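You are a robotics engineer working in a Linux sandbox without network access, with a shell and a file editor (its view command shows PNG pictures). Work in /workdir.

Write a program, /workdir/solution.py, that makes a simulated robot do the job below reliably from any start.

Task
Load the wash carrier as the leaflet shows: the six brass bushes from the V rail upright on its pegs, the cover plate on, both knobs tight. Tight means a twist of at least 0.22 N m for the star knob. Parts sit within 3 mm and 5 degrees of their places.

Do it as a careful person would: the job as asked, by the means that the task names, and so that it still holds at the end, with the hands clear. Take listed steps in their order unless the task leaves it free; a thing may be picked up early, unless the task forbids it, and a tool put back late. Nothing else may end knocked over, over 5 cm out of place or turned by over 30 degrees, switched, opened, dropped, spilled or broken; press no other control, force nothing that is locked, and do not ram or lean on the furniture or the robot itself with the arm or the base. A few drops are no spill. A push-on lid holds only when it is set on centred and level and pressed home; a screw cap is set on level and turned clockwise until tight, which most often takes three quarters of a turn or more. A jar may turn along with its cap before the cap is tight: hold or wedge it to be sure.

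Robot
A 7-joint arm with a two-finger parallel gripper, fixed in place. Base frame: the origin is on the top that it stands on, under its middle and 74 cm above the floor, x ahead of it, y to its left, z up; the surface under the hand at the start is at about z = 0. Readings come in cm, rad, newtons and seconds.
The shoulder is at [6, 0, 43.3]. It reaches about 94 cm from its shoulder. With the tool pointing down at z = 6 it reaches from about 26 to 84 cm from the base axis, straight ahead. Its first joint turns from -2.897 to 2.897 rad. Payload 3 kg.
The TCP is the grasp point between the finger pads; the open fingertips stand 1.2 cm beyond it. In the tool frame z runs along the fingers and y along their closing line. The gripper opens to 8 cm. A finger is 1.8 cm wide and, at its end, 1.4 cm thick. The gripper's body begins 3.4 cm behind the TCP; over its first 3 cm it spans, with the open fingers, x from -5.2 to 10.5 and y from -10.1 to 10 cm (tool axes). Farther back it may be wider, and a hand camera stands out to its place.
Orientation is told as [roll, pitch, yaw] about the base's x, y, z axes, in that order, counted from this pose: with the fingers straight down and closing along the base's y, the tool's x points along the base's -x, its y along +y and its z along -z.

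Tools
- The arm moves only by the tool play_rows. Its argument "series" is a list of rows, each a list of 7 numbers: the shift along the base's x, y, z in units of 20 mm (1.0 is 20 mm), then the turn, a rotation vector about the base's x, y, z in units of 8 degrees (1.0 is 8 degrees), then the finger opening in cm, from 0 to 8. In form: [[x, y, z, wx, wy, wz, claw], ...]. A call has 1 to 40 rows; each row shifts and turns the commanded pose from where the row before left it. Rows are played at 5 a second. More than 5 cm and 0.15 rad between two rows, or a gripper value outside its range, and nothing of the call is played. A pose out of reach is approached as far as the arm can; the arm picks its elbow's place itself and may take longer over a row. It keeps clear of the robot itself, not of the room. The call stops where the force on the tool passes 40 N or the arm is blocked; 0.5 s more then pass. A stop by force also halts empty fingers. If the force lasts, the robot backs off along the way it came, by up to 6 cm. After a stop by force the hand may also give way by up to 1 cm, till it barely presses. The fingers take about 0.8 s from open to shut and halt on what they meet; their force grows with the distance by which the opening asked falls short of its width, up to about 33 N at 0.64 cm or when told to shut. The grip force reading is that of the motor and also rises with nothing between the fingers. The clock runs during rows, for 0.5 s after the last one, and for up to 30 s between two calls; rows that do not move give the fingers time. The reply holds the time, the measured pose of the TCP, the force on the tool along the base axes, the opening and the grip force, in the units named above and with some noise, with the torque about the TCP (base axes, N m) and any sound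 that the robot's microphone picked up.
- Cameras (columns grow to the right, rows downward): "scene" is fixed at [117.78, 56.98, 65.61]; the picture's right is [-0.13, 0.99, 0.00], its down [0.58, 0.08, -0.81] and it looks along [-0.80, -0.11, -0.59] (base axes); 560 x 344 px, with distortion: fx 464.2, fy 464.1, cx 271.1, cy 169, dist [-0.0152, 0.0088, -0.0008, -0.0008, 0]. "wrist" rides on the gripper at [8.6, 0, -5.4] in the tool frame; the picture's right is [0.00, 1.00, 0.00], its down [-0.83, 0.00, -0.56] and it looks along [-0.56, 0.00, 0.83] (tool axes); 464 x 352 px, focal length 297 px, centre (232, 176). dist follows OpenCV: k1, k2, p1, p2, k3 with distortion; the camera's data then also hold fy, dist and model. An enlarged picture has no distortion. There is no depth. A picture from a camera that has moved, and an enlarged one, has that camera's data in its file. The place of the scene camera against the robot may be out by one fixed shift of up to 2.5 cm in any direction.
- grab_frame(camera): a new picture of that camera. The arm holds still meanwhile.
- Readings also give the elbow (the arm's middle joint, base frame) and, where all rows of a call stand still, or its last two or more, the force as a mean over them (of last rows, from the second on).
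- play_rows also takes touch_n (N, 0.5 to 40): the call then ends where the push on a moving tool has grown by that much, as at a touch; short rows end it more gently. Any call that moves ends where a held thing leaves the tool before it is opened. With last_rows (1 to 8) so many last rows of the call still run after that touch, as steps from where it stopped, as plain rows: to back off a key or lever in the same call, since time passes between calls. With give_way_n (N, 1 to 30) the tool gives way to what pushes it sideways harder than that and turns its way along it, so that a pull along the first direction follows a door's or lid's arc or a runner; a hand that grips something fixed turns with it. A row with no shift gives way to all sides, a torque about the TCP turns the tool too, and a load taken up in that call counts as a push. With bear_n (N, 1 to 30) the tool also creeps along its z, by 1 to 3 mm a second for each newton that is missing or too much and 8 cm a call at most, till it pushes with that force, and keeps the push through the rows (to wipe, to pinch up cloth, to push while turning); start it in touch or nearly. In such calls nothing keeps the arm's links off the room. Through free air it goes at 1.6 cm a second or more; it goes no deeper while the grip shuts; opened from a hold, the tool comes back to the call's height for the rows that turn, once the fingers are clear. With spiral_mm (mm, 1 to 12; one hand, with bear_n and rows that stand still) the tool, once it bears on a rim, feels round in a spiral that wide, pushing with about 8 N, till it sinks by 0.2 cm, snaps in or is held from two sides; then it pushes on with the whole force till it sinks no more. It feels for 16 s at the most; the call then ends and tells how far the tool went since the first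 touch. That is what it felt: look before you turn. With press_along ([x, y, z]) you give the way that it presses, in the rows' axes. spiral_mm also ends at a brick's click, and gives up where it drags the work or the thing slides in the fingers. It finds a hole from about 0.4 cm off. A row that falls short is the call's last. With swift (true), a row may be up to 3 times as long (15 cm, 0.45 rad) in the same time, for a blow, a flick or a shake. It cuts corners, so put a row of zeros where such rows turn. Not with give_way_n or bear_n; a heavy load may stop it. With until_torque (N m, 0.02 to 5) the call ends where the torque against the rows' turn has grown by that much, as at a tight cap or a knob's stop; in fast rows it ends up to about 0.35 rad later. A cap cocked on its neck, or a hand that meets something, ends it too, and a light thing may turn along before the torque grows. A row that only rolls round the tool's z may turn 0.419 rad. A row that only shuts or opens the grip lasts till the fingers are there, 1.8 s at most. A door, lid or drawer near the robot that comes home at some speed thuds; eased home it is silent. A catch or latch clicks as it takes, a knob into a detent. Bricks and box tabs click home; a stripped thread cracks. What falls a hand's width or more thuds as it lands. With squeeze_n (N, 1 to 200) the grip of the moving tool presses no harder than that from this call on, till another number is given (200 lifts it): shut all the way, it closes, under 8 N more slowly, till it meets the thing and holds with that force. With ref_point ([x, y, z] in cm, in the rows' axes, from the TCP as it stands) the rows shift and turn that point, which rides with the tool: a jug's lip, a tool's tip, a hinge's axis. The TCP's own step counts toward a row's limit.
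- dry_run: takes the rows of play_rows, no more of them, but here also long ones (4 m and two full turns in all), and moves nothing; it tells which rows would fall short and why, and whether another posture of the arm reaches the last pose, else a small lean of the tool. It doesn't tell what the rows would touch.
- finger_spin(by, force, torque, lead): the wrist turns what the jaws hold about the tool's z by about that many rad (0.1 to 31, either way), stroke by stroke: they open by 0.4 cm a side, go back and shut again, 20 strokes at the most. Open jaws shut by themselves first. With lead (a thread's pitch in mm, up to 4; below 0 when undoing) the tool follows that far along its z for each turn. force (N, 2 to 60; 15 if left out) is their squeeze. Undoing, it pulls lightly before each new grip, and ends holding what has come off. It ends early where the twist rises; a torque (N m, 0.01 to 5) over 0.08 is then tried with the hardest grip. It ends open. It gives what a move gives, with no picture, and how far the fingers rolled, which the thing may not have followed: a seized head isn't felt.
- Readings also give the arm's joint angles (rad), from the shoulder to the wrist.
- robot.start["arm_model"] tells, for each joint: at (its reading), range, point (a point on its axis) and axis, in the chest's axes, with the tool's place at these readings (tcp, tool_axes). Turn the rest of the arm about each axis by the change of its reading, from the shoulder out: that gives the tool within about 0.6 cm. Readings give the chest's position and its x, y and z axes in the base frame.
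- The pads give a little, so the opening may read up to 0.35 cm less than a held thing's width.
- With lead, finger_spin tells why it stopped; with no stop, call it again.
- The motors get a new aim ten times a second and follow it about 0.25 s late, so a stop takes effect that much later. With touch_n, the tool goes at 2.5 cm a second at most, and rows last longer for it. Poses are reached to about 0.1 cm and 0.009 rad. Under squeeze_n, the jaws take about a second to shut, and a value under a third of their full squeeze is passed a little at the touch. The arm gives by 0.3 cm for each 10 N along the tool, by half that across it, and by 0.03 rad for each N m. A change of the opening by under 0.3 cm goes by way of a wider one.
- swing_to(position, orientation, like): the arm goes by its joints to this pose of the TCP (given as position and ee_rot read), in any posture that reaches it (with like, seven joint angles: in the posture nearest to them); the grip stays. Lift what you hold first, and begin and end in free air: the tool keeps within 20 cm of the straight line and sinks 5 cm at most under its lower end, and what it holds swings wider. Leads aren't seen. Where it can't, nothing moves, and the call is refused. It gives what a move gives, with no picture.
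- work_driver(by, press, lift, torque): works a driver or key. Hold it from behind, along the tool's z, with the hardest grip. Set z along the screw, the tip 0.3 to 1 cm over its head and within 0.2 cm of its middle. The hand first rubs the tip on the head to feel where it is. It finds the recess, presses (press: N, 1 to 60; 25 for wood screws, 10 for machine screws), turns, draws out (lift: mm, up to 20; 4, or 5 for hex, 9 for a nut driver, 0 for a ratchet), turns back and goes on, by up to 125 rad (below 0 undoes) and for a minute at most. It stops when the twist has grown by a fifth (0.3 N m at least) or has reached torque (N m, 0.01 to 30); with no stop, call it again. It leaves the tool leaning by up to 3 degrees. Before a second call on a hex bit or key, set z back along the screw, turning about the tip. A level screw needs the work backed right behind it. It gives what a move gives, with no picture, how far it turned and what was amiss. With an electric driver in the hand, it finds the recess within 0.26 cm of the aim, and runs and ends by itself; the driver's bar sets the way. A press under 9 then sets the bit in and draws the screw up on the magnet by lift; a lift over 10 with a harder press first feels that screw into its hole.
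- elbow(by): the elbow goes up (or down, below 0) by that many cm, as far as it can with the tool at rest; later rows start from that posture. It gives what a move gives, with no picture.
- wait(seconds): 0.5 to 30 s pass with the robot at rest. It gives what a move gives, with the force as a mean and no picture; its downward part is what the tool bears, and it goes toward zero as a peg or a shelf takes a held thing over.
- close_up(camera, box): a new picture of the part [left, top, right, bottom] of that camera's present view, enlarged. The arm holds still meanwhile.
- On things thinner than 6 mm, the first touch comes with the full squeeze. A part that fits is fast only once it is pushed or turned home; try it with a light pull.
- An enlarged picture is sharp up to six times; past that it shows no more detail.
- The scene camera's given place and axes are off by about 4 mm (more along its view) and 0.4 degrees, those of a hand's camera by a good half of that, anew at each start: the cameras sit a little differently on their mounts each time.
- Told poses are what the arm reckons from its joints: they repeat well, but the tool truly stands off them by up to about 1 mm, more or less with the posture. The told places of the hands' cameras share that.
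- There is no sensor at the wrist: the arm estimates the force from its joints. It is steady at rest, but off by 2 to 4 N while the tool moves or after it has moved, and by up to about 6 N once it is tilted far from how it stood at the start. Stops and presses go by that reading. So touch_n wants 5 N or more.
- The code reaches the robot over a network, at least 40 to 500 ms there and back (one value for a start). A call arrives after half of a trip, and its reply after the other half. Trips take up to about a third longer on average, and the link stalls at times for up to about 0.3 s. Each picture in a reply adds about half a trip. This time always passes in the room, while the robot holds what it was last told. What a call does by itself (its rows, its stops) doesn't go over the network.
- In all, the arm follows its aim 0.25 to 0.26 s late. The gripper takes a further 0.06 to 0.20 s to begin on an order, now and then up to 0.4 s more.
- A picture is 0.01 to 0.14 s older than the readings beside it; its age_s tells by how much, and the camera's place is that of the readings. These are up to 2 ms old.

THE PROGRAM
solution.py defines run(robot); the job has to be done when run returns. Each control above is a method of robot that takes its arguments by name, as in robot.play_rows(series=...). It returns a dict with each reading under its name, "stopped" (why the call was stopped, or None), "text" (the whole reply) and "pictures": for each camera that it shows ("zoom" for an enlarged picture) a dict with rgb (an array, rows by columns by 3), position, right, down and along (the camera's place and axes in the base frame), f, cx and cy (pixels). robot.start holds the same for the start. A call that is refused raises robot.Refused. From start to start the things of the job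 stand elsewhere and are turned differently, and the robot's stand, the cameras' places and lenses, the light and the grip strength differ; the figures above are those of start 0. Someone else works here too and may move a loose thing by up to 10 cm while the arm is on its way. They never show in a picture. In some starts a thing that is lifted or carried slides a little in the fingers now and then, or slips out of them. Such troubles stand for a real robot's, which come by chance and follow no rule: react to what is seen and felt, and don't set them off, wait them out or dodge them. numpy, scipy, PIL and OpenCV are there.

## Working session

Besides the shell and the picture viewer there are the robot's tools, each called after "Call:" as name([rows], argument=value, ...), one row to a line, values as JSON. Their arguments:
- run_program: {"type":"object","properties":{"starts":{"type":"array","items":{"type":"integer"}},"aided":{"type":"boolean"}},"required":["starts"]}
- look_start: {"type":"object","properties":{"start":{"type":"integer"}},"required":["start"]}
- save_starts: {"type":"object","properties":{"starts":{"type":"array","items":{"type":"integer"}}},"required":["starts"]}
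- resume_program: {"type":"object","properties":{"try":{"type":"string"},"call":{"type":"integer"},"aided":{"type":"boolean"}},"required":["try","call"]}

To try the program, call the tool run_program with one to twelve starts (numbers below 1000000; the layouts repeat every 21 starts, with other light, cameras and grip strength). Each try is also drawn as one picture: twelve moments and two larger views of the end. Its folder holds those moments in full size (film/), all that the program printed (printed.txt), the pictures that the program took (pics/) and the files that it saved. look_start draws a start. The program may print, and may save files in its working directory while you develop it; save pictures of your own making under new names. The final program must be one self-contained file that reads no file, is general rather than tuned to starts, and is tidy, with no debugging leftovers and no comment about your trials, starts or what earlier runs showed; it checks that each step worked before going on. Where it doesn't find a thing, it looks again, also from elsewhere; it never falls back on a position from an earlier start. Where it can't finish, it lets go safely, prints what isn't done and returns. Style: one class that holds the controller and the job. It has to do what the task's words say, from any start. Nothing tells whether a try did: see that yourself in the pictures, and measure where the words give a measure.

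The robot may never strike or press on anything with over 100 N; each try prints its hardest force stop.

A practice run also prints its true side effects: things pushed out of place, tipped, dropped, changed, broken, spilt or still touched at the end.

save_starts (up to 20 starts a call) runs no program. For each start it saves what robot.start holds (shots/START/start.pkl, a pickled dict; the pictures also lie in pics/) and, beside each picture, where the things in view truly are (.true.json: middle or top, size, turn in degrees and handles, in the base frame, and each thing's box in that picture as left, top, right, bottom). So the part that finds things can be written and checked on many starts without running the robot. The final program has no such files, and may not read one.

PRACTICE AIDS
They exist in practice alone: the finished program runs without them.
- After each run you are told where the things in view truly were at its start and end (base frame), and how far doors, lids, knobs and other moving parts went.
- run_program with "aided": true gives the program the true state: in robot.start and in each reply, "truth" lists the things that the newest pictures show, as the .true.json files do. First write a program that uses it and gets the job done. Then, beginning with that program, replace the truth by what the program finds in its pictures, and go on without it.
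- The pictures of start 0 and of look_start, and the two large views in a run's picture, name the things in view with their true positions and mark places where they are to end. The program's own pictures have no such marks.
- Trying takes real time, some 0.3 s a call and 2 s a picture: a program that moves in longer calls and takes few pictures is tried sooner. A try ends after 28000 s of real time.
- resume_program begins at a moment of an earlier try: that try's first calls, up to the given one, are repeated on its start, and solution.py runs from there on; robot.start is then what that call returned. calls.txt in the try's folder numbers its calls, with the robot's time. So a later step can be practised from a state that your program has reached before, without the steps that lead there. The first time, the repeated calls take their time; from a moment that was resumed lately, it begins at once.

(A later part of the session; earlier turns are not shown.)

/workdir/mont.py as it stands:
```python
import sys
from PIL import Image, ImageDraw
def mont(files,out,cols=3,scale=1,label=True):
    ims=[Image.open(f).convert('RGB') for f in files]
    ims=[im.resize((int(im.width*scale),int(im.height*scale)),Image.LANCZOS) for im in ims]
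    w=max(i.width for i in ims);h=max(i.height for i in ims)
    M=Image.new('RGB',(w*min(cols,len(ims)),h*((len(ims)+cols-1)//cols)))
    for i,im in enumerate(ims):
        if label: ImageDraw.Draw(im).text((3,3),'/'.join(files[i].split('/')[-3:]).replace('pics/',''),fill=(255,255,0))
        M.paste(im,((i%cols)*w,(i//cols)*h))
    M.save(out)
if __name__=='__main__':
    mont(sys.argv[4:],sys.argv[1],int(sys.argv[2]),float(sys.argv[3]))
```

View /workdir/tmp/m.png

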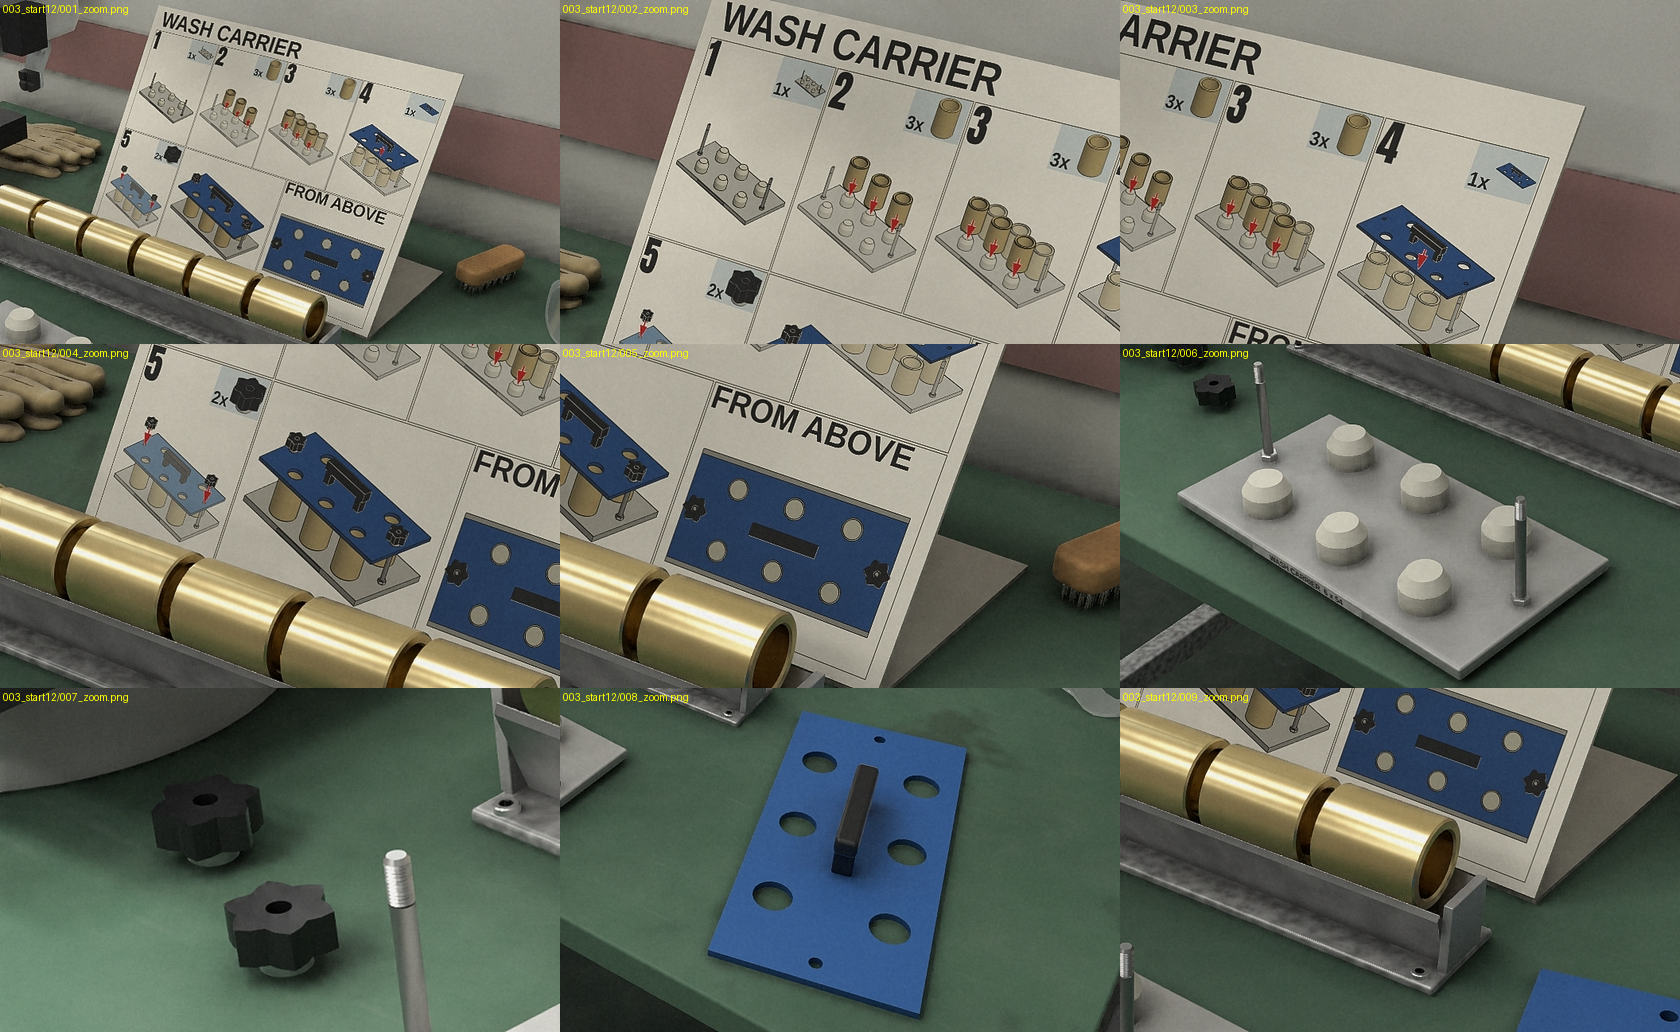

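```bash
cd /workdir; cat > solution.py <<'E'
import numpy as np, time
from PIL import Image
from scipy.spatial.transform import Rotation as Rot
R0=np.diag([-1.,1,-1])
def run(robot):
    st={'r':robot.start}
    def pose():
        r=st['r']; return np.array(r['position']),Rot.from_euler('xyz',r['ee_rot']).as_matrix()@R0
    def go(p,R,g=8,**k):
        p0,Ra=pose(); d=np.array(p)-p0; w=Rot.from_matrix(R@Ra.T).as_rotvec()
        n=int(max(1,np.ceil(max(np.linalg.norm(d)/3,np.linalg.norm(w)/0.12))))
        rows=[[*(d/n/2),*(np.degrees(w)/n/8),g]]*n
        rows=[[float(x) for x in r] for r in rows]
        t=time.time()
        st['r']=r=robot.play_rows(series=rows,**k)
        print(time.time()-t,r['text'],list(r.keys()),list(r['pictures']))
    def ori(yaw,pitch=0): return Rot.from_euler('xyz',[0,pitch,yaw],degrees=True).as_matrix()@R0
    def z(cam,box):
        robot.close_up(camera=cam,box=box)
    go([53,-15,24],ori(0))
    robot.grab_frame(camera='wrist')
    z('wrist',[116,0,348,176])
    z('wrist',[0,200,200,352])
    z('wrist',[264,200,464,352])
    z('scene',[150,0,330,130])
    go([51,-13,24],ori(90))
    robot.grab_frame(camera='wrist')
    z('scene',[150,0,330,130])
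    go([51,-18,24],ori(-90))
    z('scene',[150,0,330,130])
    robot.grab_frame(camera='wrist')
    go([30,-15,22],ori(-170))
    robot.grab_frame(camera='wrist')
    z('scene',[0,30,240,180])
    go([72,-12,20],ori(0))
    robot.grab_frame(camera='wrist')
    print(robot.dry_run(series=[[7,3,-8,0,0,0,8]]))
    print(robot.dry_run(series=[[-27,3,-9,0,0,0,8]]))
    r=robot.swing_to(position=[78,-6,22],orientation=[0,-0.3,0])
    print(r['text'])
    robot.grab_frame(camera='wrist')
E
```

```text
(no output)
```

Call:
run_program(starts=[12], aided=true)

```text
start 12: the program ran to its end; ended at 24 s after 21 calls; force stops 0; side effects: none; picture: runs/004_start12/film.png
truly, at the start (base frame, cm): wash carrier middle [51.1, -15.1, 5.2], turned -5.0 degrees; brass bush middle [29.0, 5.0, 5.9], turned 90.0 degrees; brass bush middle [36.6, 5.0, 5.9], turned 90.0 degrees; brass bush middle [44.2, 5.0, 5.9], turned 90.0 degrees; brass bush middle [51.8, 5.0, 5.9], turned 90.0 degrees; brass bush middle [59.4, 5.0, 5.9], turned 90.0 degrees; brass bush middle [67.0, 5.0, 5.9], turned 90.0 degrees; blue cover plate middle [87.2, -6.6, 2.2], turned 104.0 degrees; star knob middle [25.6, -9.2, 1.1], turned -151.0 degrees; star knob middle [17.9, -5.6, 1.1], turned 4.0 degrees; leaflet middle [52.5, 23.5, 13.3], turned -3.0 degrees
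truly, at the end (base frame, cm): wash carrier middle [51.1, -15.1, 5.2], turned -5.0 degrees; brass bush middle [29.0, 5.0, 5.9], turned 90.0 degrees; brass bush middle [36.6, 5.0, 5.9], turned 90.0 degrees; brass bush middle [44.2, 5.0, 5.9], turned 90.0 degrees; brass bush middle [51.8, 5.0, 5.9], turned 90.0 degrees; brass bush middle [59.4, 5.0, 5.9], turned 90.0 degrees; brass bush middle [67.0, 5.0, 5.9], turned 90.0 degrees; blue cover plate middle [87.2, -6.6, 2.2], turned 104.0 degrees; star knob middle [25.6, -9.2, 1.1], turned -151.0 degrees; star knob middle [17.9, -5.6, 1.1], turned 4.0 degrees; leaflet middle [52.5, 23.5, 13.3], turned -3.0 degrees; safety goggles middle [96.0, 30.5, 3.7], turned -15.0 degrees; nail brush middle [79.0, 33.5, 1.7], turned 70.0 degrees
[3.5, 3.5, 2.2], 'yaw': -151.0, 'tilt': 0, 'foot_top_z': [0.0, 2.2]}, {'name': 'star knob', 'centre': [17.9, -5.6, 1.1], 'size': [3.5, 3.5, 2.2], 'yaw': 4.0, 'tilt': 0, 'foot_top_z': [0.0, 2.2]}, {'name': 'leaflet', 'centre': [52.5, 23.5, 13.3], 'size': [42.0, 19.3, 26.5], 'yaw': -3.0, 'tilt': 0, 'foot_top_z': [0.0, 26.5]}], 'pictures': {}}
{'stopped': None, 'text': 'would fall short: row 1 (row 1: joint 7 at its end (1 is at the shoulder); short by 52.6 cm and 0.017 rad; no clear posture reaches the last pose from here)', 'would fall short': 'row 1 (row 1: joint 7 at its end (1 is at the shoulder); short by 52.6 cm and 0.017 rad; no clear posture reaches the last pose from here)', 'truth': [{'name': 'wash carrier', 'centre': [51.1, -15.1, 5.2], 'size': [31.0, 16.0, 10.3], 'yaw': -5.0, 'tilt': 0, 'foot_top_z': [0.0, 10.3]}, {'name': 'brass bush', 'centre': [29.0, 5.0, 5.9], 'size': [5.3, 5.3, 6.7], 'yaw': 90.0, 'tilt': 90, 'foot_top_z': [3.3, 8.6]}, {'name': 'brass bush', 'centre': [36.6, 5.0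, 5.9], 'size': [5.3, 5.3, 6.7], 'yaw': 90.0, 'tilt': 90, 'foot_top_z': [3.3, 8.6]}, {'name': 'brass bush', 'centre': [44.2, 5.0, 5.9], 'size': [5.3, 5.3, 6.7], 'yaw': 90.0, 'tilt': 90, 'foot_top_z': [3.3, 8.6]}, {'name': 'brass bush', 'centre': [51.8, 5.0, 5.9], 'size': [5.3, 5.3, 6.7], 'yaw': 90.0, 'tilt': 90, 'foot_top_z': [3.3, 8.6]}, {'name': 'brass bush', 'centre': [59.4, 5.0, 5.9], 'size': [5.3, 5.3, 6.7], 'yaw': 90.0, 'tilt': 90, 'foot_top_z': [3.3, 8.6]}, {'name': 'brass bush', 'centre': [67.0, 5.0, 5.9], 'size': [5.3, 5.3, 6.7], 'yaw': 90.0, 'tilt': 90, 'foot_top_z': [3.3, 8.6]}, {'name': 'blue cover plate', 'centre': [87.2, -6.6, 2.2], 'size': [31.0, 14.6, 4.4], 'yaw': 104.0, 'tilt': 0, 'foot_top_z': [0.0, 4.4]}, {'name': 'star knob', 'centre': [25.6, -9.2, 1.1], 'size': [3.5, 3.5, 2.2], 'yaw': -151.0, 'tilt': 0, 'foot_top_z': [0.0, 2.2]}, {'name': 'star knob', 'centre': [17.9, -5.6, 1.1], 'size': [3.5, 3.5, 2.2], 'yaw': 4.0, 'tilt': 0, 'foot_top_z': [0.0, 2.2]}, {'name': 'leaflet', 'centre': [52.5, 23.5, 13.3], 'size': [42.0, 19.3, 26.5], 'yaw': -3.0, 'tilt': 0, 'foot_top_z': [0.0, 26.5]}], 'pictures': {}}
time: 23.4
position: [77.99, -6.0, 21.98]
ee_rot: [-0.002, -0.297, 0.002]
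wrist_force: [-0.8, -0.7, -0.7]
moment: [0.04, -0.31, 0.1]
finger_gap: 7.99
grip_force: 0.0
joint angles: [-1.026, 1.288, 1.255, 1.637, -1.47, 0.998, 0.597]
elbow: [28.8, -22.5, 49.7]
chest position: [0.0, -0.0, 43.33]
chest axes: [[1.0, 0.0, 0.0], [0.0, 1.0, 0.0], [0.0, 0.0, 1.0]]
```

```bash
cd /workdir; cut -c1-330 runs/004_start12/printed.txt | head -90; cat runs/004_start12/calls.txt; ls runs/004_start12/pics | grep png
```

```text
0.978858470916748 time: 1.4
position: [52.99, -14.99, 24.0]
ee_rot: [0.001, 0.002, 0.0]
wrist_force: [-0.3, -0.3, 0.6]
moment: [0.0, -0.16, 0.16]
finger_gap: 7.99
grip_force: 0.0
joint angles: [0.504, 0.243, -0.787, 2.412, 0.318, 0.581, -0.536]
elbow: [20.39, 1.3, 72.62]
joints allow a turn about the tool's z of: [3.142, -3.316]
chest position: [0.0, -0.0, 43.33]
chest axes: [[1.0, 0.0, 0.0], [0.0, 1.0, 0.0], [0.0, 0.0, 1.0]] ['stopped', 'text', 'time', 'position', 'ee_rot', 'wrist_force', 'moment', 'finger_gap', 'grip_force', 'joint angles', 'elbow', "joints allow a turn about the tool's z of", 'chest position', 'chest axes', 'truth', 'pictures'] []
2.170391798019409 time: 5.1
position: [51.04, -13.07, 24.02]
ee_rot: [0.002, 0.0, 1.576]
wrist_force: [0.1, -1.7, 0.2]
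moment: [0.27, -0.08, 0.02]
finger_gap: 7.99
grip_force: 0.1
joint angles: [0.291, 0.133, -0.557, 2.503, 0.138, 0.532, -1.957]
elbow: [17.91, -1.0, 73.7]
joints allow a turn about the tool's z of: [4.712, -1.745]
chest position: [0.0, -0.0, 43.33]
chest axes: [[1.0, 0.0, 0.0], [0.0, 1.0, 0.0], [0.0, 0.0, 1.0]] ['stopped', 'text', 'time', 'position', 'ee_rot', 'wrist_force', 'moment', 'finger_gap', 'grip_force', 'joint angles', 'elbow', "joints allow a turn about the tool's z of", 'chest position', 'chest axes', 'truth', 'pictures'] []
4.904992341995239 time: 11.7
position: [51.04, -16.94, 24.03]
ee_rot: [-0.005, -0.003, -2.142]
wrist_force: [-0.5, -1.7, 0.1]
moment: [0.12, -0.02, 0.06]
finger_gap: 7.99
grip_force: 0.0
joint angles: [-1.831, 1.438, 1.571, 2.335, -1.471, 1.484, -3.641]
elbow: [5.9, -32.39, 47.49]
out of reach, approached as far as the arm can: row 23 (row 23: joint 7 at its end (1 is at the shoulder); short by 0.1 cm and 0.105 rad)
joints allow a turn about the tool's z of: [5.76, 0.0]
chest position: [0.0, -0.0, 43.33]
chest axes: [[1.0, 0.0, 0.0], [0.0, 1.0, 0.0], [0.0, 0.0, 1.0]] ['stopped', 'text', 'time', 'position', 'ee_rot', 'wrist_force', 'moment', 'finger_gap', 'grip_force', 'joint angles', 'elbow', 'out of reach, approached as far as the arm can', "joints allow a turn about the tool's z of", 'chest position', 'chest axes', 'truth', 'p
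2.043034076690674 time: 14.5
position: [35.11, -15.61, 22.53]
ee_rot: [0.004, 0.002, -2.763]
wrist_force: [0.7, -0.6, 1.3]
moment: [0.01, 0.1, 0.03]
finger_gap: 7.99
grip_force: 0.1
joint angles: [-2.384, 1.433, 1.578, 2.813, -1.522, 1.44, -3.093]
elbow: [-11.11, -27.52, 47.71]
out of reach, approached as far as the arm can: row 7 (row 7: the arm would meet the robot's body; short by 2.5 cm and 0.105 rad)
joints allow a turn about the tool's z of: [5.061, -0.524]
chest position: [0.0, -0.0, 43.33]
chest axes: [[1.0, 0.0, 0.0], [0.0, 1.0, 0.0], [0.0, 0.0, 1.0]] ['stopped', 'text', 'time', 'position', 'ee_rot', 'wrist_force', 'moment', 'finger_gap', 'grip_force', 'joint angles', 'elbow', 'out of reach, approached as far as the arm can', "joints allow a turn about the tool's z of", 'chest position', 'chest axes', 'truth', 'p
1.5143237113952637 time: 16.6
position: [44.21, -14.8, 21.83]
ee_rot: [0.002, -0.004, -2.099]
wrist_force: [0.3, -0.1, 0.4]
moment: [0.04, -0.06, -0.01]
finger_gap: 7.99
grip_force: 0.0
joint angles: [-2.021, 1.414, 1.532, 2.567, -1.52, 1.422, -3.643]
elbow: [-0.19, -31.7, 47.9]
out of reach, approached as far as the arm can: row 7 (row 7: joint 7 at its end (1 is at the shoulder); short by 1.4 cm and 0.122 rad)
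joints allow a turn about the tool's z of: [5.76, 0.0]
chest position: [0.0, -0.0, 43.33]
chest axes: [[1.0, 0.0001, 0.0], [-0.0001, 1.0, 0.0], [0.0, 0.0, 1.0]] ['stopped', 'text', 'time', 'position', 'ee_rot', 'wrist_force', 'moment', 'finger_gap', 'grip_force', 'joint angles', 'elbow', 'out of reach, approached as far as the arm can', "joints allow a turn about the tool's z of", 'chest position', 'chest axes', 'tru
{'stopped': None, 'text': 'every row is in reach', 'every row is in reach': '', 'truth': [{'name': 'wash carrier', 'centre': [51.1, -15.1, 5.2], 'size': [31.0, 16.0, 10.3], 'yaw': -5.0, 'tilt': 0, 'foot_top_z': [0.0, 10.3]}, {'name': 'brass bush', 'centre': [29.0, 5.0, 5.9], 'size': [5.3, 5.3, 6.7], 'yaw': 90.0, 'tilt': 90, 'foo
{'stopped': None, 'text': 'would fall short: row 1 (row 1: joint 7 at its end (1 is at the shoulder); short by 52.6 cm and 0.017 rad; no clear posture reaches the last pose from here)', 'would fall short': 'row 1 (row 1: joint 7 at its end (1 is at the shoulder); short by 52.6 cm and 0.017 rad; no clear posture reaches the last 
time: 23.4
position: [77.99, -6.0, 21.98]
ee_rot: [-0.002, -0.297, 0.002]
wrist_force: [-0.8, -0.7, -0.7]
moment: [0.04, -0.31, 0.1]
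finger_gap: 7.99
grip_force: 0.0
joint angles: [-1.026, 1.288, 1.255, 1.637, -1.47, 0.998, 0.597]
elbow: [28.8, -22.5, 49.7]
chest position: [0.0, -0.0, 43.33]
chest axes: [[1.0, 0.0, 0.0], [0.0, 1.0, 0.0], [0.0, 0.0, 1.0]]
1 1.4 s play_rows
2 1.4 s grab_frame
3 1.5 s close_up
4 1.6 s close_up
5 1.6 s close_up
6 1.7 s close_up
7 5.1 s play_rows
8 5.1 s grab_frame
9 5.2 s close_up
10 11.7 s play_rows
11 11.7 s close_up
12 11.8 s grab_frame
13 14.5 s play_rows
14 14.6 s grab_frame
15 14.6 s close_up
16 16.6 s play_rows
17 16.7 s grab_frame
18 16.8 s dry_run
19 16.8 s dry_run
20 23.4 s swing_to
21 23.5 s grab_frame
000_scene.png
000_wrist.png
002_wrist.png
003_zoom.png
004_zoom.png
005_zoom.png
006_zoom.png
009_wrist.png
010_zoom.png
013_zoom.png
014_wrist.png
016_wrist.png
017_zoom.png
019_wrist.png
025_wrist.png
```

```bash
cd /workdir; python3 mont.py tmp/m.png 4 0.9 $(ls runs/004_start12/pics/*.png | tail -n +3)
```

```text
(no output)
```

View /workdir/tmp/m.png

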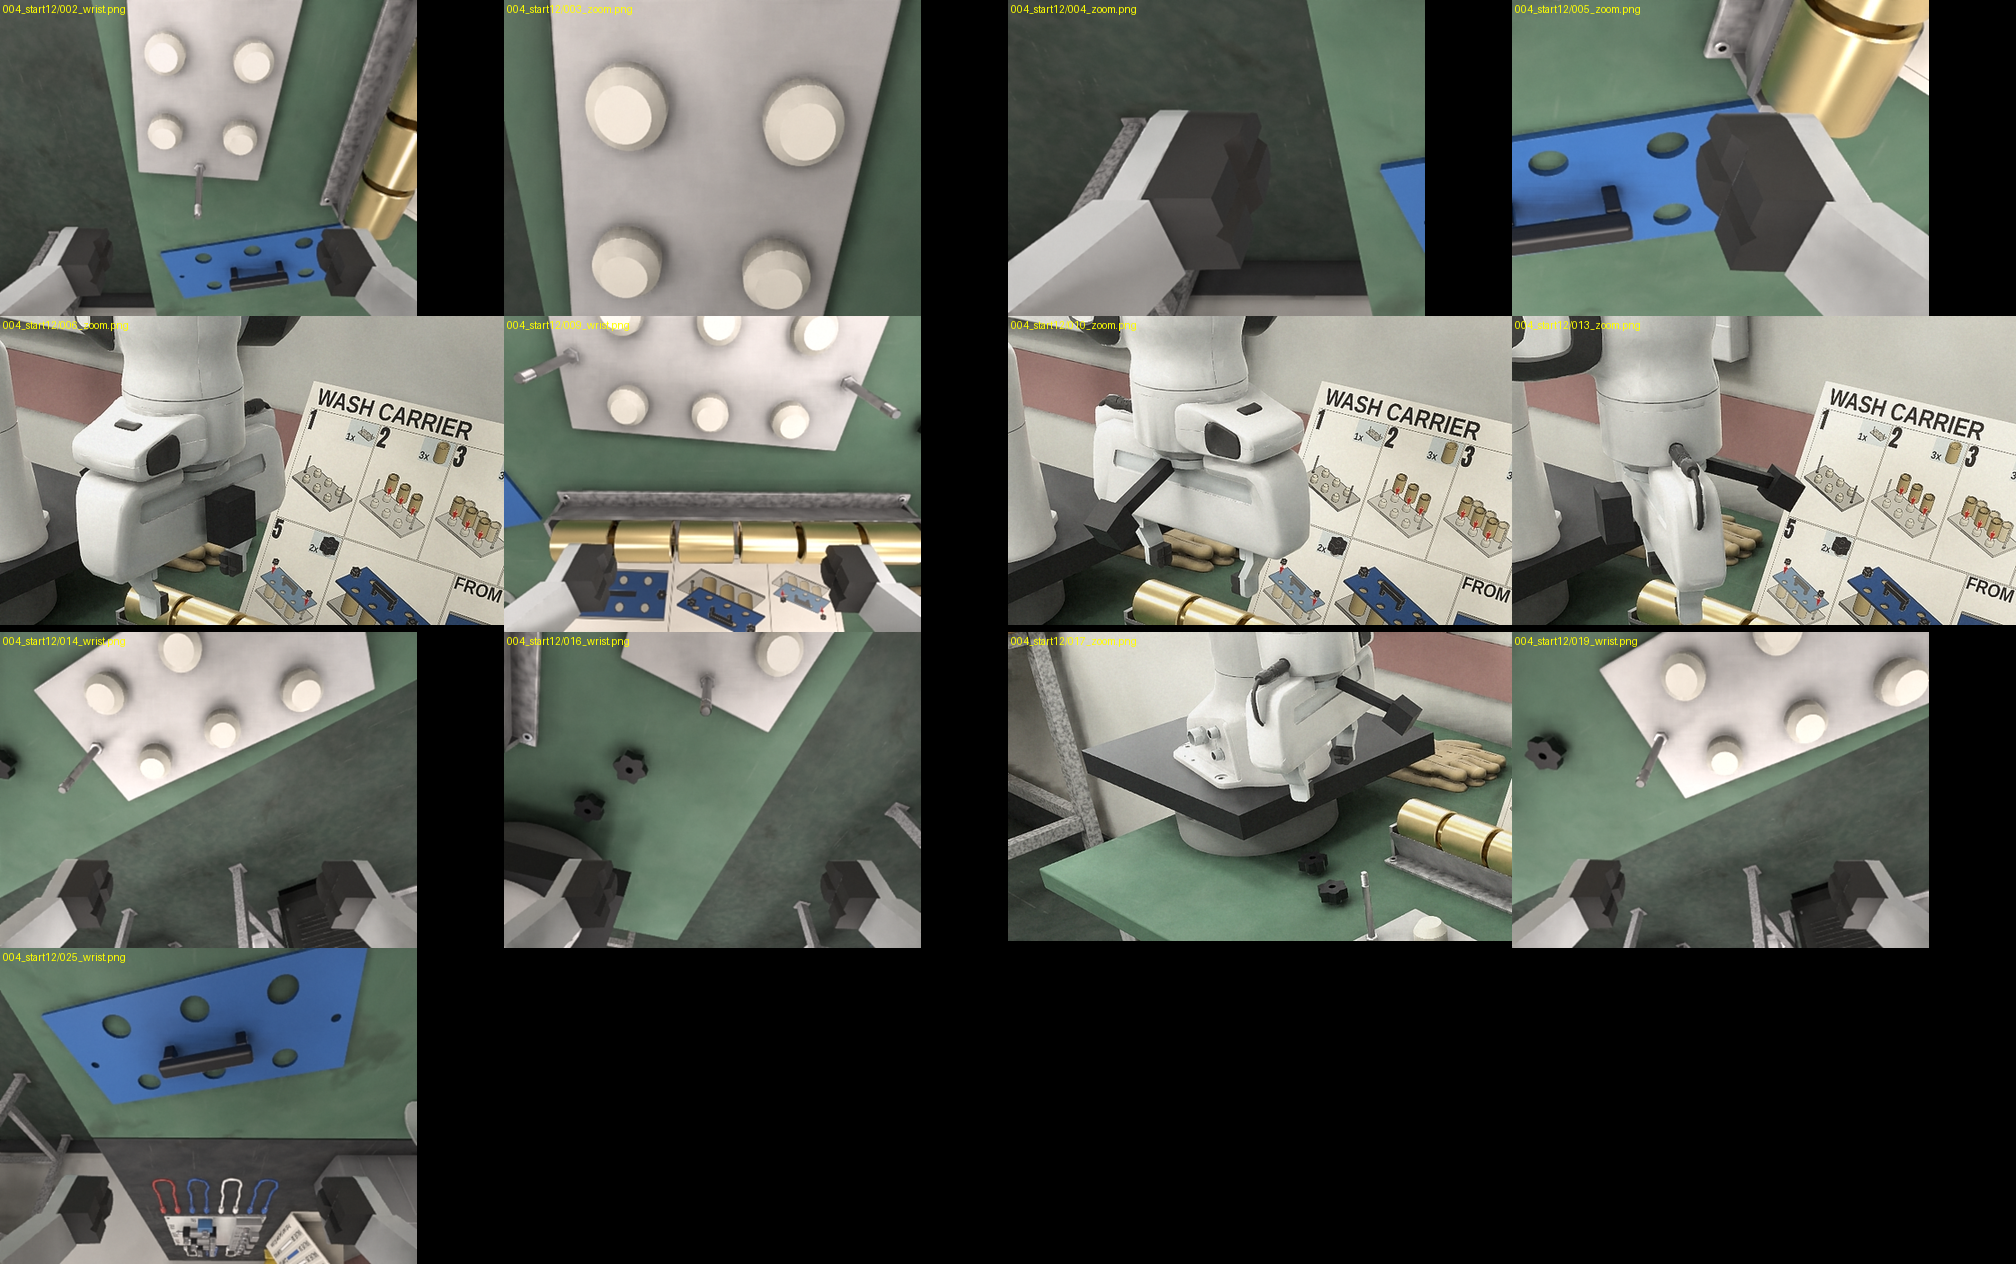

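View /workdir/runs/004_start12/film.png

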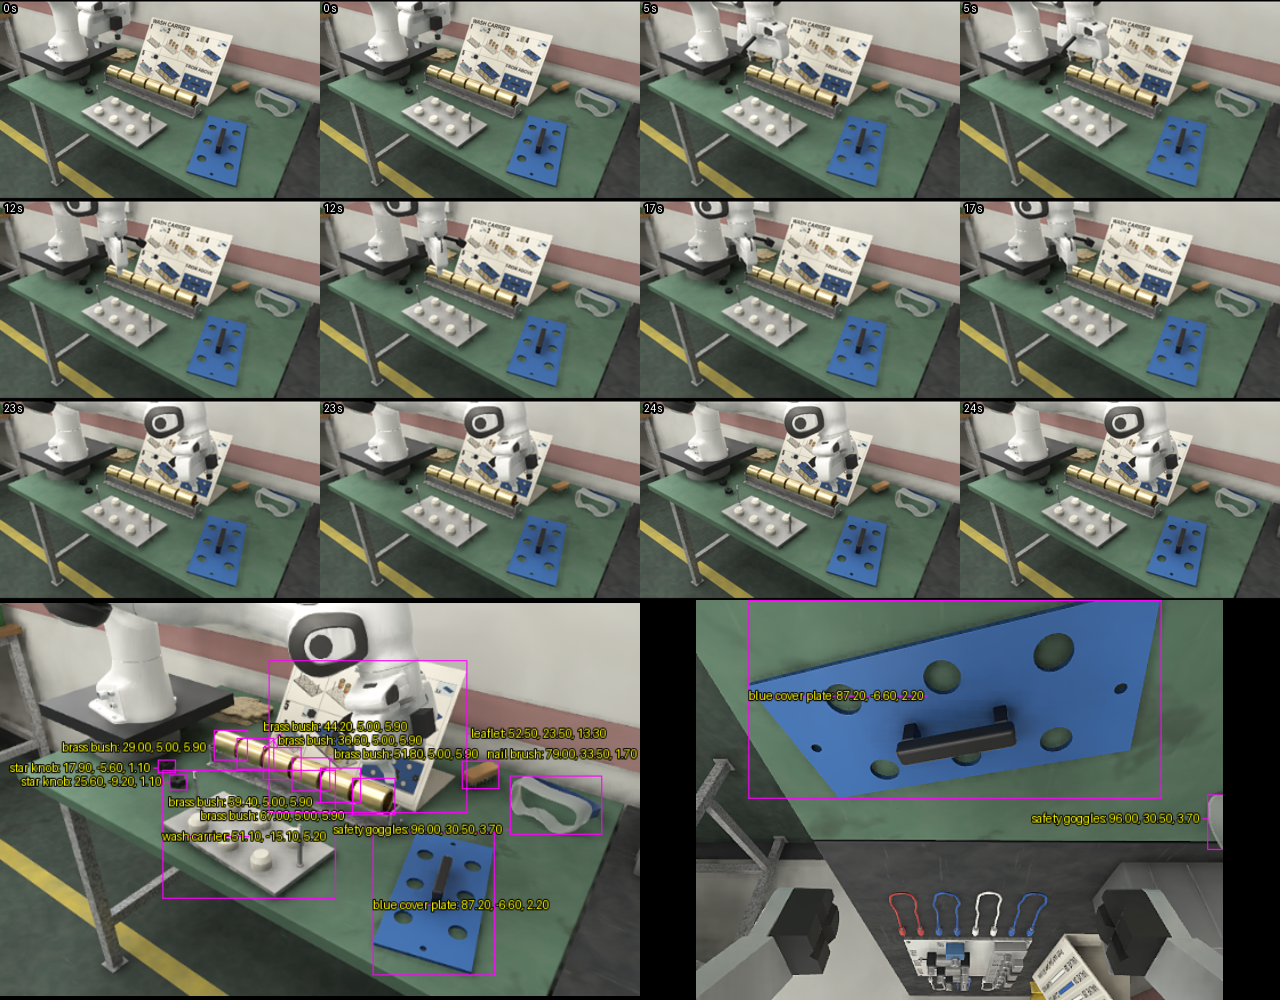

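```bash
cd /workdir; cat > kin.py <<'E'
import numpy as np,pickle
from scipy.spatial.transform import Rotation as Rot
R0=np.diag([-1.,1,-1])
def load(i): return pickle.load(open(f'shots/{i}/start.pkl','rb'))
class Arm:
    def __init__(s,st):
        m=st['arm_model']; C=np.array(st['chest axes']).T; c=np.array(st['chest position'])
        s.at=np.array(m['at']); s.lo,s.hi=np.array(m['range']).T
        s.P=np.array(m['point'])@C.T+c; s.A=np.array(m['axis'])@C.T; s.A/=np.linalg.norm(s.A,axis=1)[:,None]
        s.tcp=C@np.array(m['tcp'])+c; s.R=C@np.array(m['tool_axes']).T
    def fk(s,q):
        R=np.eye(3);t=np.zeros(3);P=[];A=[]
        for i in range(7):
            P.append(R@s.P[i]+t);A.append(R@s.A[i])
            r=Rot.from_rotvec(s.A[i]*(q[i]-s.at[i])).as_matrix()
            t=t+R@(s.P[i]-r@s.P[i]);R=R@r
        return R@s.tcp+t,R@s.R,np.array(P),np.array(A)
E
python3 -c "
from kin import *
np.set_printoptions(precision=3,suppress=True,linewidth=150)
for i in range(20):
    d=load(i); print(i,d['joint angles'],d['arm_model']['point'][0],np.array(d['arm_model']['range'])[:,0], d['pictures']['wrist']['position']-d['position'], d['pictures']['wrist']['along'])
a=Arm(load(12))
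for q in [[0.504, 0.243, -0.787, 2.412, 0.318, 0.581, -0.536],[-1.831, 1.438, 1.571, 2.335, -1.471, 1.484, -3.641],[-1.026, 1.288, 1.255, 1.637, -1.47, 0.998, 0.597],[0]*7]:
    p,R,P,A=a.fk(q); print(p,Rot.from_matrix(R@R0.T).as_euler('xyz'))
print(P,A,R)
"
```

```text
0 [1.047, 0.021, 0.0, 2.346, 0.0, 0.775, 1.047] [6.0, 0.0, 0.0] [-2.862 -1.728 -2.862  0.105 -2.862 -0.576 -3.648] [-8.55 -0.02  5.52] [ 0.562  0.    -0.827]
1 [-1.119, -0.002, -0.017, 2.307, 0.0, 0.836, -1.136] [6.0, 0.0, 0.0] [-2.862 -1.728 -2.862  0.105 -2.862 -0.576 -3.648] [-8.56  0.03  5.52] [ 0.562  0.    -0.827]
2 [-1.108, 0.168, 0.689, 2.402, -0.183, 0.618, -0.276] [6.0, 0.0, 0.0] [-2.862 -1.728 -2.862  0.105 -2.862 -0.576 -3.648] [-8.59  0.    5.5 ] [ 0.563  0.001 -0.826]
3 [-0.771, -0.03, -0.021, 2.484, 0.0, 0.689, -0.792] [6.0, 0.0, 0.0] [-2.862 -1.728 -2.862  0.105 -2.862 -0.576 -3.648] [-8.57  0.03  5.52] [ 0.562  0.    -0.827]
4 [-1.662, -0.049, -0.021, 2.628, -0.002, 0.56, -1.681] [6.0, 0.0, 0.0] [-2.862 -1.728 -2.862  0.105 -2.862 -0.576 -3.648] [-8.54  0.01  5.48] [ 0.562 -0.    -0.827]
5 [-0.757, -0.178, -0.003, 2.548, 0.0, 0.77, -0.761] [6.0, 0.0, 0.0] [-2.862 -1.728 -2.862  0.105 -2.862 -0.576 -3.648] [-8.52  0.    5.5 ] [ 0.562 -0.001 -0.827]
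6 [-0.667, 0.019, -0.012, 2.571, 0.0, 0.552, -0.681] [6.0, 0.0, 0.0] [-2.862 -1.728 -2.862  0.105 -2.862 -0.576 -3.648] [-8.5  -0.01  5.51] [ 0.562  0.001 -0.827]
7 [0.424, 0.0, 0.01, 2.335, 0.0, 0.806, 0.436] [6.0, 0.0, 0.0] [-2.862 -1.728 -2.862  0.105 -2.862 -0.576 -3.648] [-8.56  0.03  5.52] [ 0.562 -0.001 -0.827]
8 [-0.899, 0.044, -0.007, 2.581, 0.0, 0.517, -0.904] [6.0, 0.0, 0.0] [-2.862 -1.728 -2.862  0.105 -2.862 -0.576 -3.648] [-8.56 -0.03  5.51] [ 0.562 -0.    -0.827]
9 [-0.906, 0.168, -0.021, 2.372, 0.005, 0.604, -0.934] [6.0, 0.0, 0.0] [-2.862 -1.728 -2.862  0.105 -2.862 -0.576 -3.648] [-8.56 -0.02  5.52] [ 0.562 -0.001 -0.827]
10 [0.045, -0.178, 0.042, 2.527, 0.01, 0.792, 0.08] [6.0, 0.0, 0.0] [-2.862 -1.728 -2.862  0.105 -2.862 -0.576 -3.648] [-8.57  0.    5.5 ] [ 0.561 -0.001 -0.828]
11 [-1.206, 0.002, -0.03, 2.421, 0.0, 0.717, -1.237] [6.0, 0.0, 0.0] [-2.862 -1.728 -2.862  0.105 -2.862 -0.576 -3.648] [-8.53  0.02  5.53] [ 0.563  0.001 -0.827]
12 [0.468, -0.236, -0.831, 2.599, -0.265, 0.721, -0.15] [6.0, 0.0, 0.0] [-2.862 -1.728 -2.862  0.105 -2.862 -0.576 -3.648] [-8.56 -0.01  5.51] [ 0.563 -0.001 -0.827]
13 [-0.864, 0.068, -0.038, 2.379, 0.005, 0.696, -0.906] [6.0, 0.0, 0.0] [-2.862 -1.728 -2.862  0.105 -2.862 -0.576 -3.648] [-8.58 -0.04  5.5 ] [ 0.563  0.002 -0.827]
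14 [0.038, -0.098, 0.04, 2.477, 0.005, 0.763, 0.075] [6.0, 0.0, 0.0] [-2.862 -1.728 -2.862  0.105 -2.862 -0.576 -3.648] [-8.61  0.02  5.53] [ 0.562  0.    -0.827]
15 [0.236, -0.091, 0.038, 2.41, 0.005, 0.822, 0.271] [6.0, 0.0, 0.0] [-2.862 -1.728 -2.862  0.105 -2.862 -0.576 -3.648] [-8.55 -0.07  5.53] [ 0.562 -0.001 -0.827]
16 [0.304, -0.122, 0.038, 2.763, 0.01, 0.501, 0.335] [6.0, 0.0, 0.0] [-2.862 -1.728 -2.862  0.105 -2.862 -0.576 -3.648] [-8.61  0.02  5.5 ] [ 0.564 -0.    -0.826]
17 [0.173, -0.089, 0.052, 2.632, 0.009, 0.597, 0.22] [6.0, 0.0, 0.0] [-2.862 -1.728 -2.862  0.105 -2.862 -0.576 -3.648] [-8.55 -0.03  5.54] [ 0.562  0.    -0.827]
18 [0.264, -0.218, 0.049, 2.585, 0.014, 0.773, 0.3] [6.0, 0.0, 0.0] [-2.862 -1.728 -2.862  0.105 -2.862 -0.576 -3.648] [-8.6   0.03  5.49] [ 0.563  0.001 -0.827]
19 [1.031, -0.08, 0.049, 2.384, 0.005, 0.838, 1.075] [6.0, 0.0, 0.0] [-2.862 -1.728 -2.862  0.105 -2.862 -0.576 -3.648] [-8.56  0.    5.51] [ 0.563  0.001 -0.826]
[ 53.003 -15.053  24.05 ] [ 0.002  0.001 -0.001]
[ 51.071 -17.011  24.055] [-0.006 -0.002 -2.143]
[77.977 -5.99  22.005] [-0.002 -0.296  0.   ]
[ -2.786  -0.001 134.037] [ 3.142 -0.    -3.142]
[[  6.      0.     43.33 ]
 [  6.      0.     43.33 ]
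 [  6.002  -0.001  74.937]
 [ 14.252  -0.003  74.936]
 [  6.01    0.001 113.338]
 [  6.01    0.001 113.338]
 [ -2.787   0.    124.037]] [[ 0.  0.  1.]
 [-0.  1.  0.]
 [ 0.  0.  1.]
 [ 0.  1.  0.]
 [ 0. -0.  1.]
 [-0.  1.  0.]
 [ 0. -0.  1.]] [[ 1. -0.  0.]
 [ 0.  1. -0.]
 [-0.  0.  1.]]
```

```bash
cd /workdir; cat > solution.py <<'E'
import numpy as np, time, pickle
from scipy.spatial.transform import Rotation as Rot
R0=np.diag([-1.,1,-1])
def run(robot):
    st={'r':robot.start}; log=[]
    def pose():
        r=st['r']; return np.array(r['position']),Rot.from_euler('xyz',r['ee_rot']).as_matrix()@R0
    def ori(yaw,pitch=0): return Rot.from_euler('xyz',[0,pitch,yaw],degrees=True).as_matrix()@R0
    def sw(p,R,like=None):
        k={} if like is None else {'like':like}
        try:
            st['r']=robot.swing_to(position=[float(x) for x in p],orientation=Rot.from_matrix(R@R0.T).as_euler('xyz').tolist(),**k)
            print(st['r']['joint angles'],st['r']['position'],st['r']['ee_rot'])
        except robot.Refused as e: print('refused',e)
    cams=dict(robot.start['pictures'])
    def keep(name,pic):
        log.append((name,{k:v for k,v in pic.items()},pose()))
    def z(name,cam,X,half):
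        c=cams[cam]; d=np.array(X)-c['position']; w=d@c['along']
        u=c['cx']+c['f']*(d@c['right'])/w; v=c['cy']+c['f']*(d@c['down'])/w; h=c['f']*half/w
        H,W=c['rgb'].shape[:2]
        b=[int(max(0,u-h*W/H)),int(max(0,v-h)),int(min(W,u+h*W/H)),int(min(H,v+h))]
        try: keep(name,robot.close_up(camera=cam,box=b)['pictures']['zoom'])
        except robot.Refused as e: print('refused',name,b,e)
    def g(name):
        cams['wrist']=robot.grab_frame(camera='wrist')['pictures']['wrist']; keep(name,cams['wrist'])
    cam=cams['scene']['position']; p=np.array([68,-22,20.]); d=p-cam; d/=np.linalg.norm(d)
    dn=np.array([0,0,-1.]); zz=dn-(dn@d)*d; zz/=np.linalg.norm(zz)
    sw([60,-18,28],ori(0),[-0.3,0.3,0,2,0,0.8,-0.3])
    for name,R in [('side',np.c_[np.cross(d,zz),d,zz]),('front',np.c_[-d,np.cross(zz,-d),zz])]:
        sw(p,R)
        z(name+'_all','scene',p-zz*10,16)
        z(name+'_hand','scene',p-zz*4,8)
        if name=='front':
            st['r']=robot.play_rows(series=[[0,0,0,0,0,0,0]]); z('shut','scene',p-zz*4,8)
            st['r']=robot.play_rows(series=[[0,0,0,0,0,0,8]])
    sw([70,-2,22],ori(90,0)); g('railend')
    z('railend_z','wrist',[70,5,4],7)
    sw([30,-5,16],ori(90,-20)); g('railnear')
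    z('railnear_z','wrist',[26,5,4],6)
    sw([51,-15,28],ori(90,15)); g('car')
    z('car_z1','wrist',[41,-14,3],10); z('car_z2','wrist',[61,-16,3],10)
    sw([80,-6,24],ori(0,0)); g('cov')
    z('cov_z','wrist',[87,-6.6,2],11)
    sw([30,-8,20],ori(180,0),[-0.3,0,0,2.7,0,0.5,-3.4]); g('knob')
    z('knob_z','wrist',[25.6,-9.2,1.5],3)
    z('s_knob','scene',[25.6,-9.2,1.5],3)
    z('s_railend','scene',[71,5,4],5)
    z('s_stud','scene',[64.5,-16.3,6],6)
    z('s_handle','scene',[87.2,-6.6,2],6)
    z('s_peg','scene',[51,-19,2],5)
    pickle.dump(log,open('log.pkl','wb'))
E
```

```text
(no output)
```

Call:
run_program(starts=[12], aided=true)

```text
start 12: the program ran to its end; ended at 26 s after 31 calls; force stops 0; side effects: none; picture: runs/005_start12/film.png
truly, at the start (base frame, cm): wash carrier middle [51.1, -15.1, 5.2], turned -5.0 degrees; brass bush middle [29.0, 5.0, 5.9], turned 90.0 degrees; brass bush middle [36.6, 5.0, 5.9], turned 90.0 degrees; brass bush middle [44.2, 5.0, 5.9], turned 90.0 degrees; brass bush middle [51.8, 5.0, 5.9], turned 90.0 degrees; brass bush middle [59.4, 5.0, 5.9], turned 90.0 degrees; brass bush middle [67.0, 5.0, 5.9], turned 90.0 degrees; blue cover plate middle [87.2, -6.6, 2.2], turned 104.0 degrees; star knob middle [25.6, -9.2, 1.1], turned -151.0 degrees; star knob middle [17.9, -5.6, 1.1], turned 4.0 degrees; leaflet middle [52.5, 23.5, 13.3], turned -3.0 degrees
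truly, at the end (base frame, cm): wash carrier middle [51.1, -15.1, 5.2], turned -5.0 degrees; brass bush middle [29.0, 5.0, 5.9], turned 90.0 degrees; brass bush middle [36.6, 5.0, 5.9], turned 90.0 degrees; brass bush middle [44.2, 5.0, 5.9], turned 90.0 degrees; brass bush middle [51.8, 5.0, 5.9], turned 90.0 degrees; brass bush middle [59.4, 5.0, 5.9], turned 90.0 degrees; brass bush middle [67.0, 5.0, 5.9], turned 90.0 degrees; blue cover plate middle [87.2, -6.6, 2.2], turned 104.0 degrees; star knob middle [25.6, -9.2, 1.1], turned -151.0 degrees; star knob middle [17.9, -5.6, 1.1], turned 4.0 degrees; leaflet middle [52.5, 23.5, 13.3], turned -3.0 degrees
[-0.232, 0.267, -0.091, 2.138, 0.037, 0.738, -0.346] [60.07, -18.01, 28.03] [0.0, 0.002, 0.0]
[0.157, 0.653, -0.546, 2.061, -0.593, 0.049, -0.309] [67.99, -22.01, 19.98] [-0.572, 0.004, 0.677]
[-0.459, 0.583, 0.086, 1.962, -1.318, 0.314, -1.424] [68.04, -22.0, 20.06] [-0.002, 0.571, 2.25]
[-0.586, 0.654, 0.606, 1.845, -0.508, 0.799, -1.286] [70.01, -1.96, 21.99] [-0.002, 0.002, 1.573]
[-0.593, 0.382, -0.066, 2.63, -2.41, -0.454, 0.201] [29.93, -4.9, 16.02] [0.0, -0.347, 1.572]
[-0.44, 0.016, 0.157, 2.51, -0.469, 0.59, -1.461] [51.02, -14.99, 28.0] [-0.004, 0.263, 1.567]
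[0.197, 0.869, -0.393, 1.311, 0.344, 1.033, -0.248] [80.01, -5.96, 23.97] [-0.002, 0.004, 0.002]
[0.897, 0.482, -1.47, 2.777, -2.101, -0.565, -1.522] [29.98, -8.0, 20.06] [0.0, 0.002, 3.142]
```

```bash
cd /workdir; cat > meas.py <<'E'
import pickle,numpy as np,cv2
log={n:(p,ps) for n,p,ps in pickle.load(open('runs/005_start12/log.pkl','rb'))}
def proj(c,X):
    d=np.asarray(X,float)-c['position']; w=d@c['along']
    return np.stack([c['cx']+c['f']*(d@c['right'])/w,c['cy']+c['f']*(d@c['down'])/w],-1)
def ortho(c,o,a,b,ra,rb,s=40,grid=True):
    A,B=np.meshgrid(np.arange(ra[0],ra[1],1/s),np.arange(rb[0],rb[1],1/s))
    uv=proj(c,np.asarray(o)+A[...,None]*np.asarray(a)+B[...,None]*np.asarray(b)).astype(np.float32)
    im=cv2.remap(c['rgb'],uv[...,0],uv[...,1],cv2.INTER_CUBIC)
    im=(255*(im/255.)**0.7).astype(np.uint8)
    if grid:
        ov=im.copy()
        for x in range(int(np.ceil(ra[0])),int(ra[1])+1):
            u=int((x-ra[0])*s); cv2.line(ov,(u,0),(u,im.shape[0]),(255,0,0) if x%5==0 else (0,255,255),1)
        for y in range(int(np.ceil(rb[0])),int(rb[1])+1):
            u=int((y-rb[0])*s); cv2.line(ov,(0,u),(im.shape[1],u),(255,0,0) if y%5==0 else (0,255,255),1)
        im=cv2.addWeighted(im,0.65,ov,0.35,0)
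        for x in range(int(np.ceil(ra[0])),int(ra[1])+1): cv2.putText(im,str(x),(int((x-ra[0])*s)+2,12),0,0.4,(255,255,0))
        for y in range(int(np.ceil(rb[0])),int(rb[1])+1): cv2.putText(im,str(y),(2,int((y-rb[0])*s)-2),0,0.4,(255,255,0))
    return im
def save(f,ims,cols=2):
    h=max(i.shape[0] for i in ims);w=max(i.shape[1] for i in ims)
    M=np.zeros((h*((len(ims)+cols-1)//cols),w*min(cols,len(ims)),3),np.uint8)
    for k,i in enumerate(ims): M[(k//cols)*h:(k//cols)*h+i.shape[0],(k%cols)*w:(k%cols)*w+i.shape[1]]=i
    cv2.imwrite(f,M[...,::-1])
if __name__=='__main__':
    ims=[]
    for n in ['side_all','front_all','side_hand','front_hand']:
        c,(p,R)=log[n]; a=R[:,0] if 'side' in n else R[:,1]
        ims.append(ortho(c,p,a,R[:,2],(-16,16),(-22,3),28) if 'all' in n else ortho(c,p,a,R[:,2],(-11,12),(-12,3),39))
    save('tmp/m.png',ims)
E
python3 meas.py; python3 mont.py tmp/m2.png 4 0.9 $(ls runs/005_start12/pics/*.png | tail -n +7)
```

```text
(no output)
```

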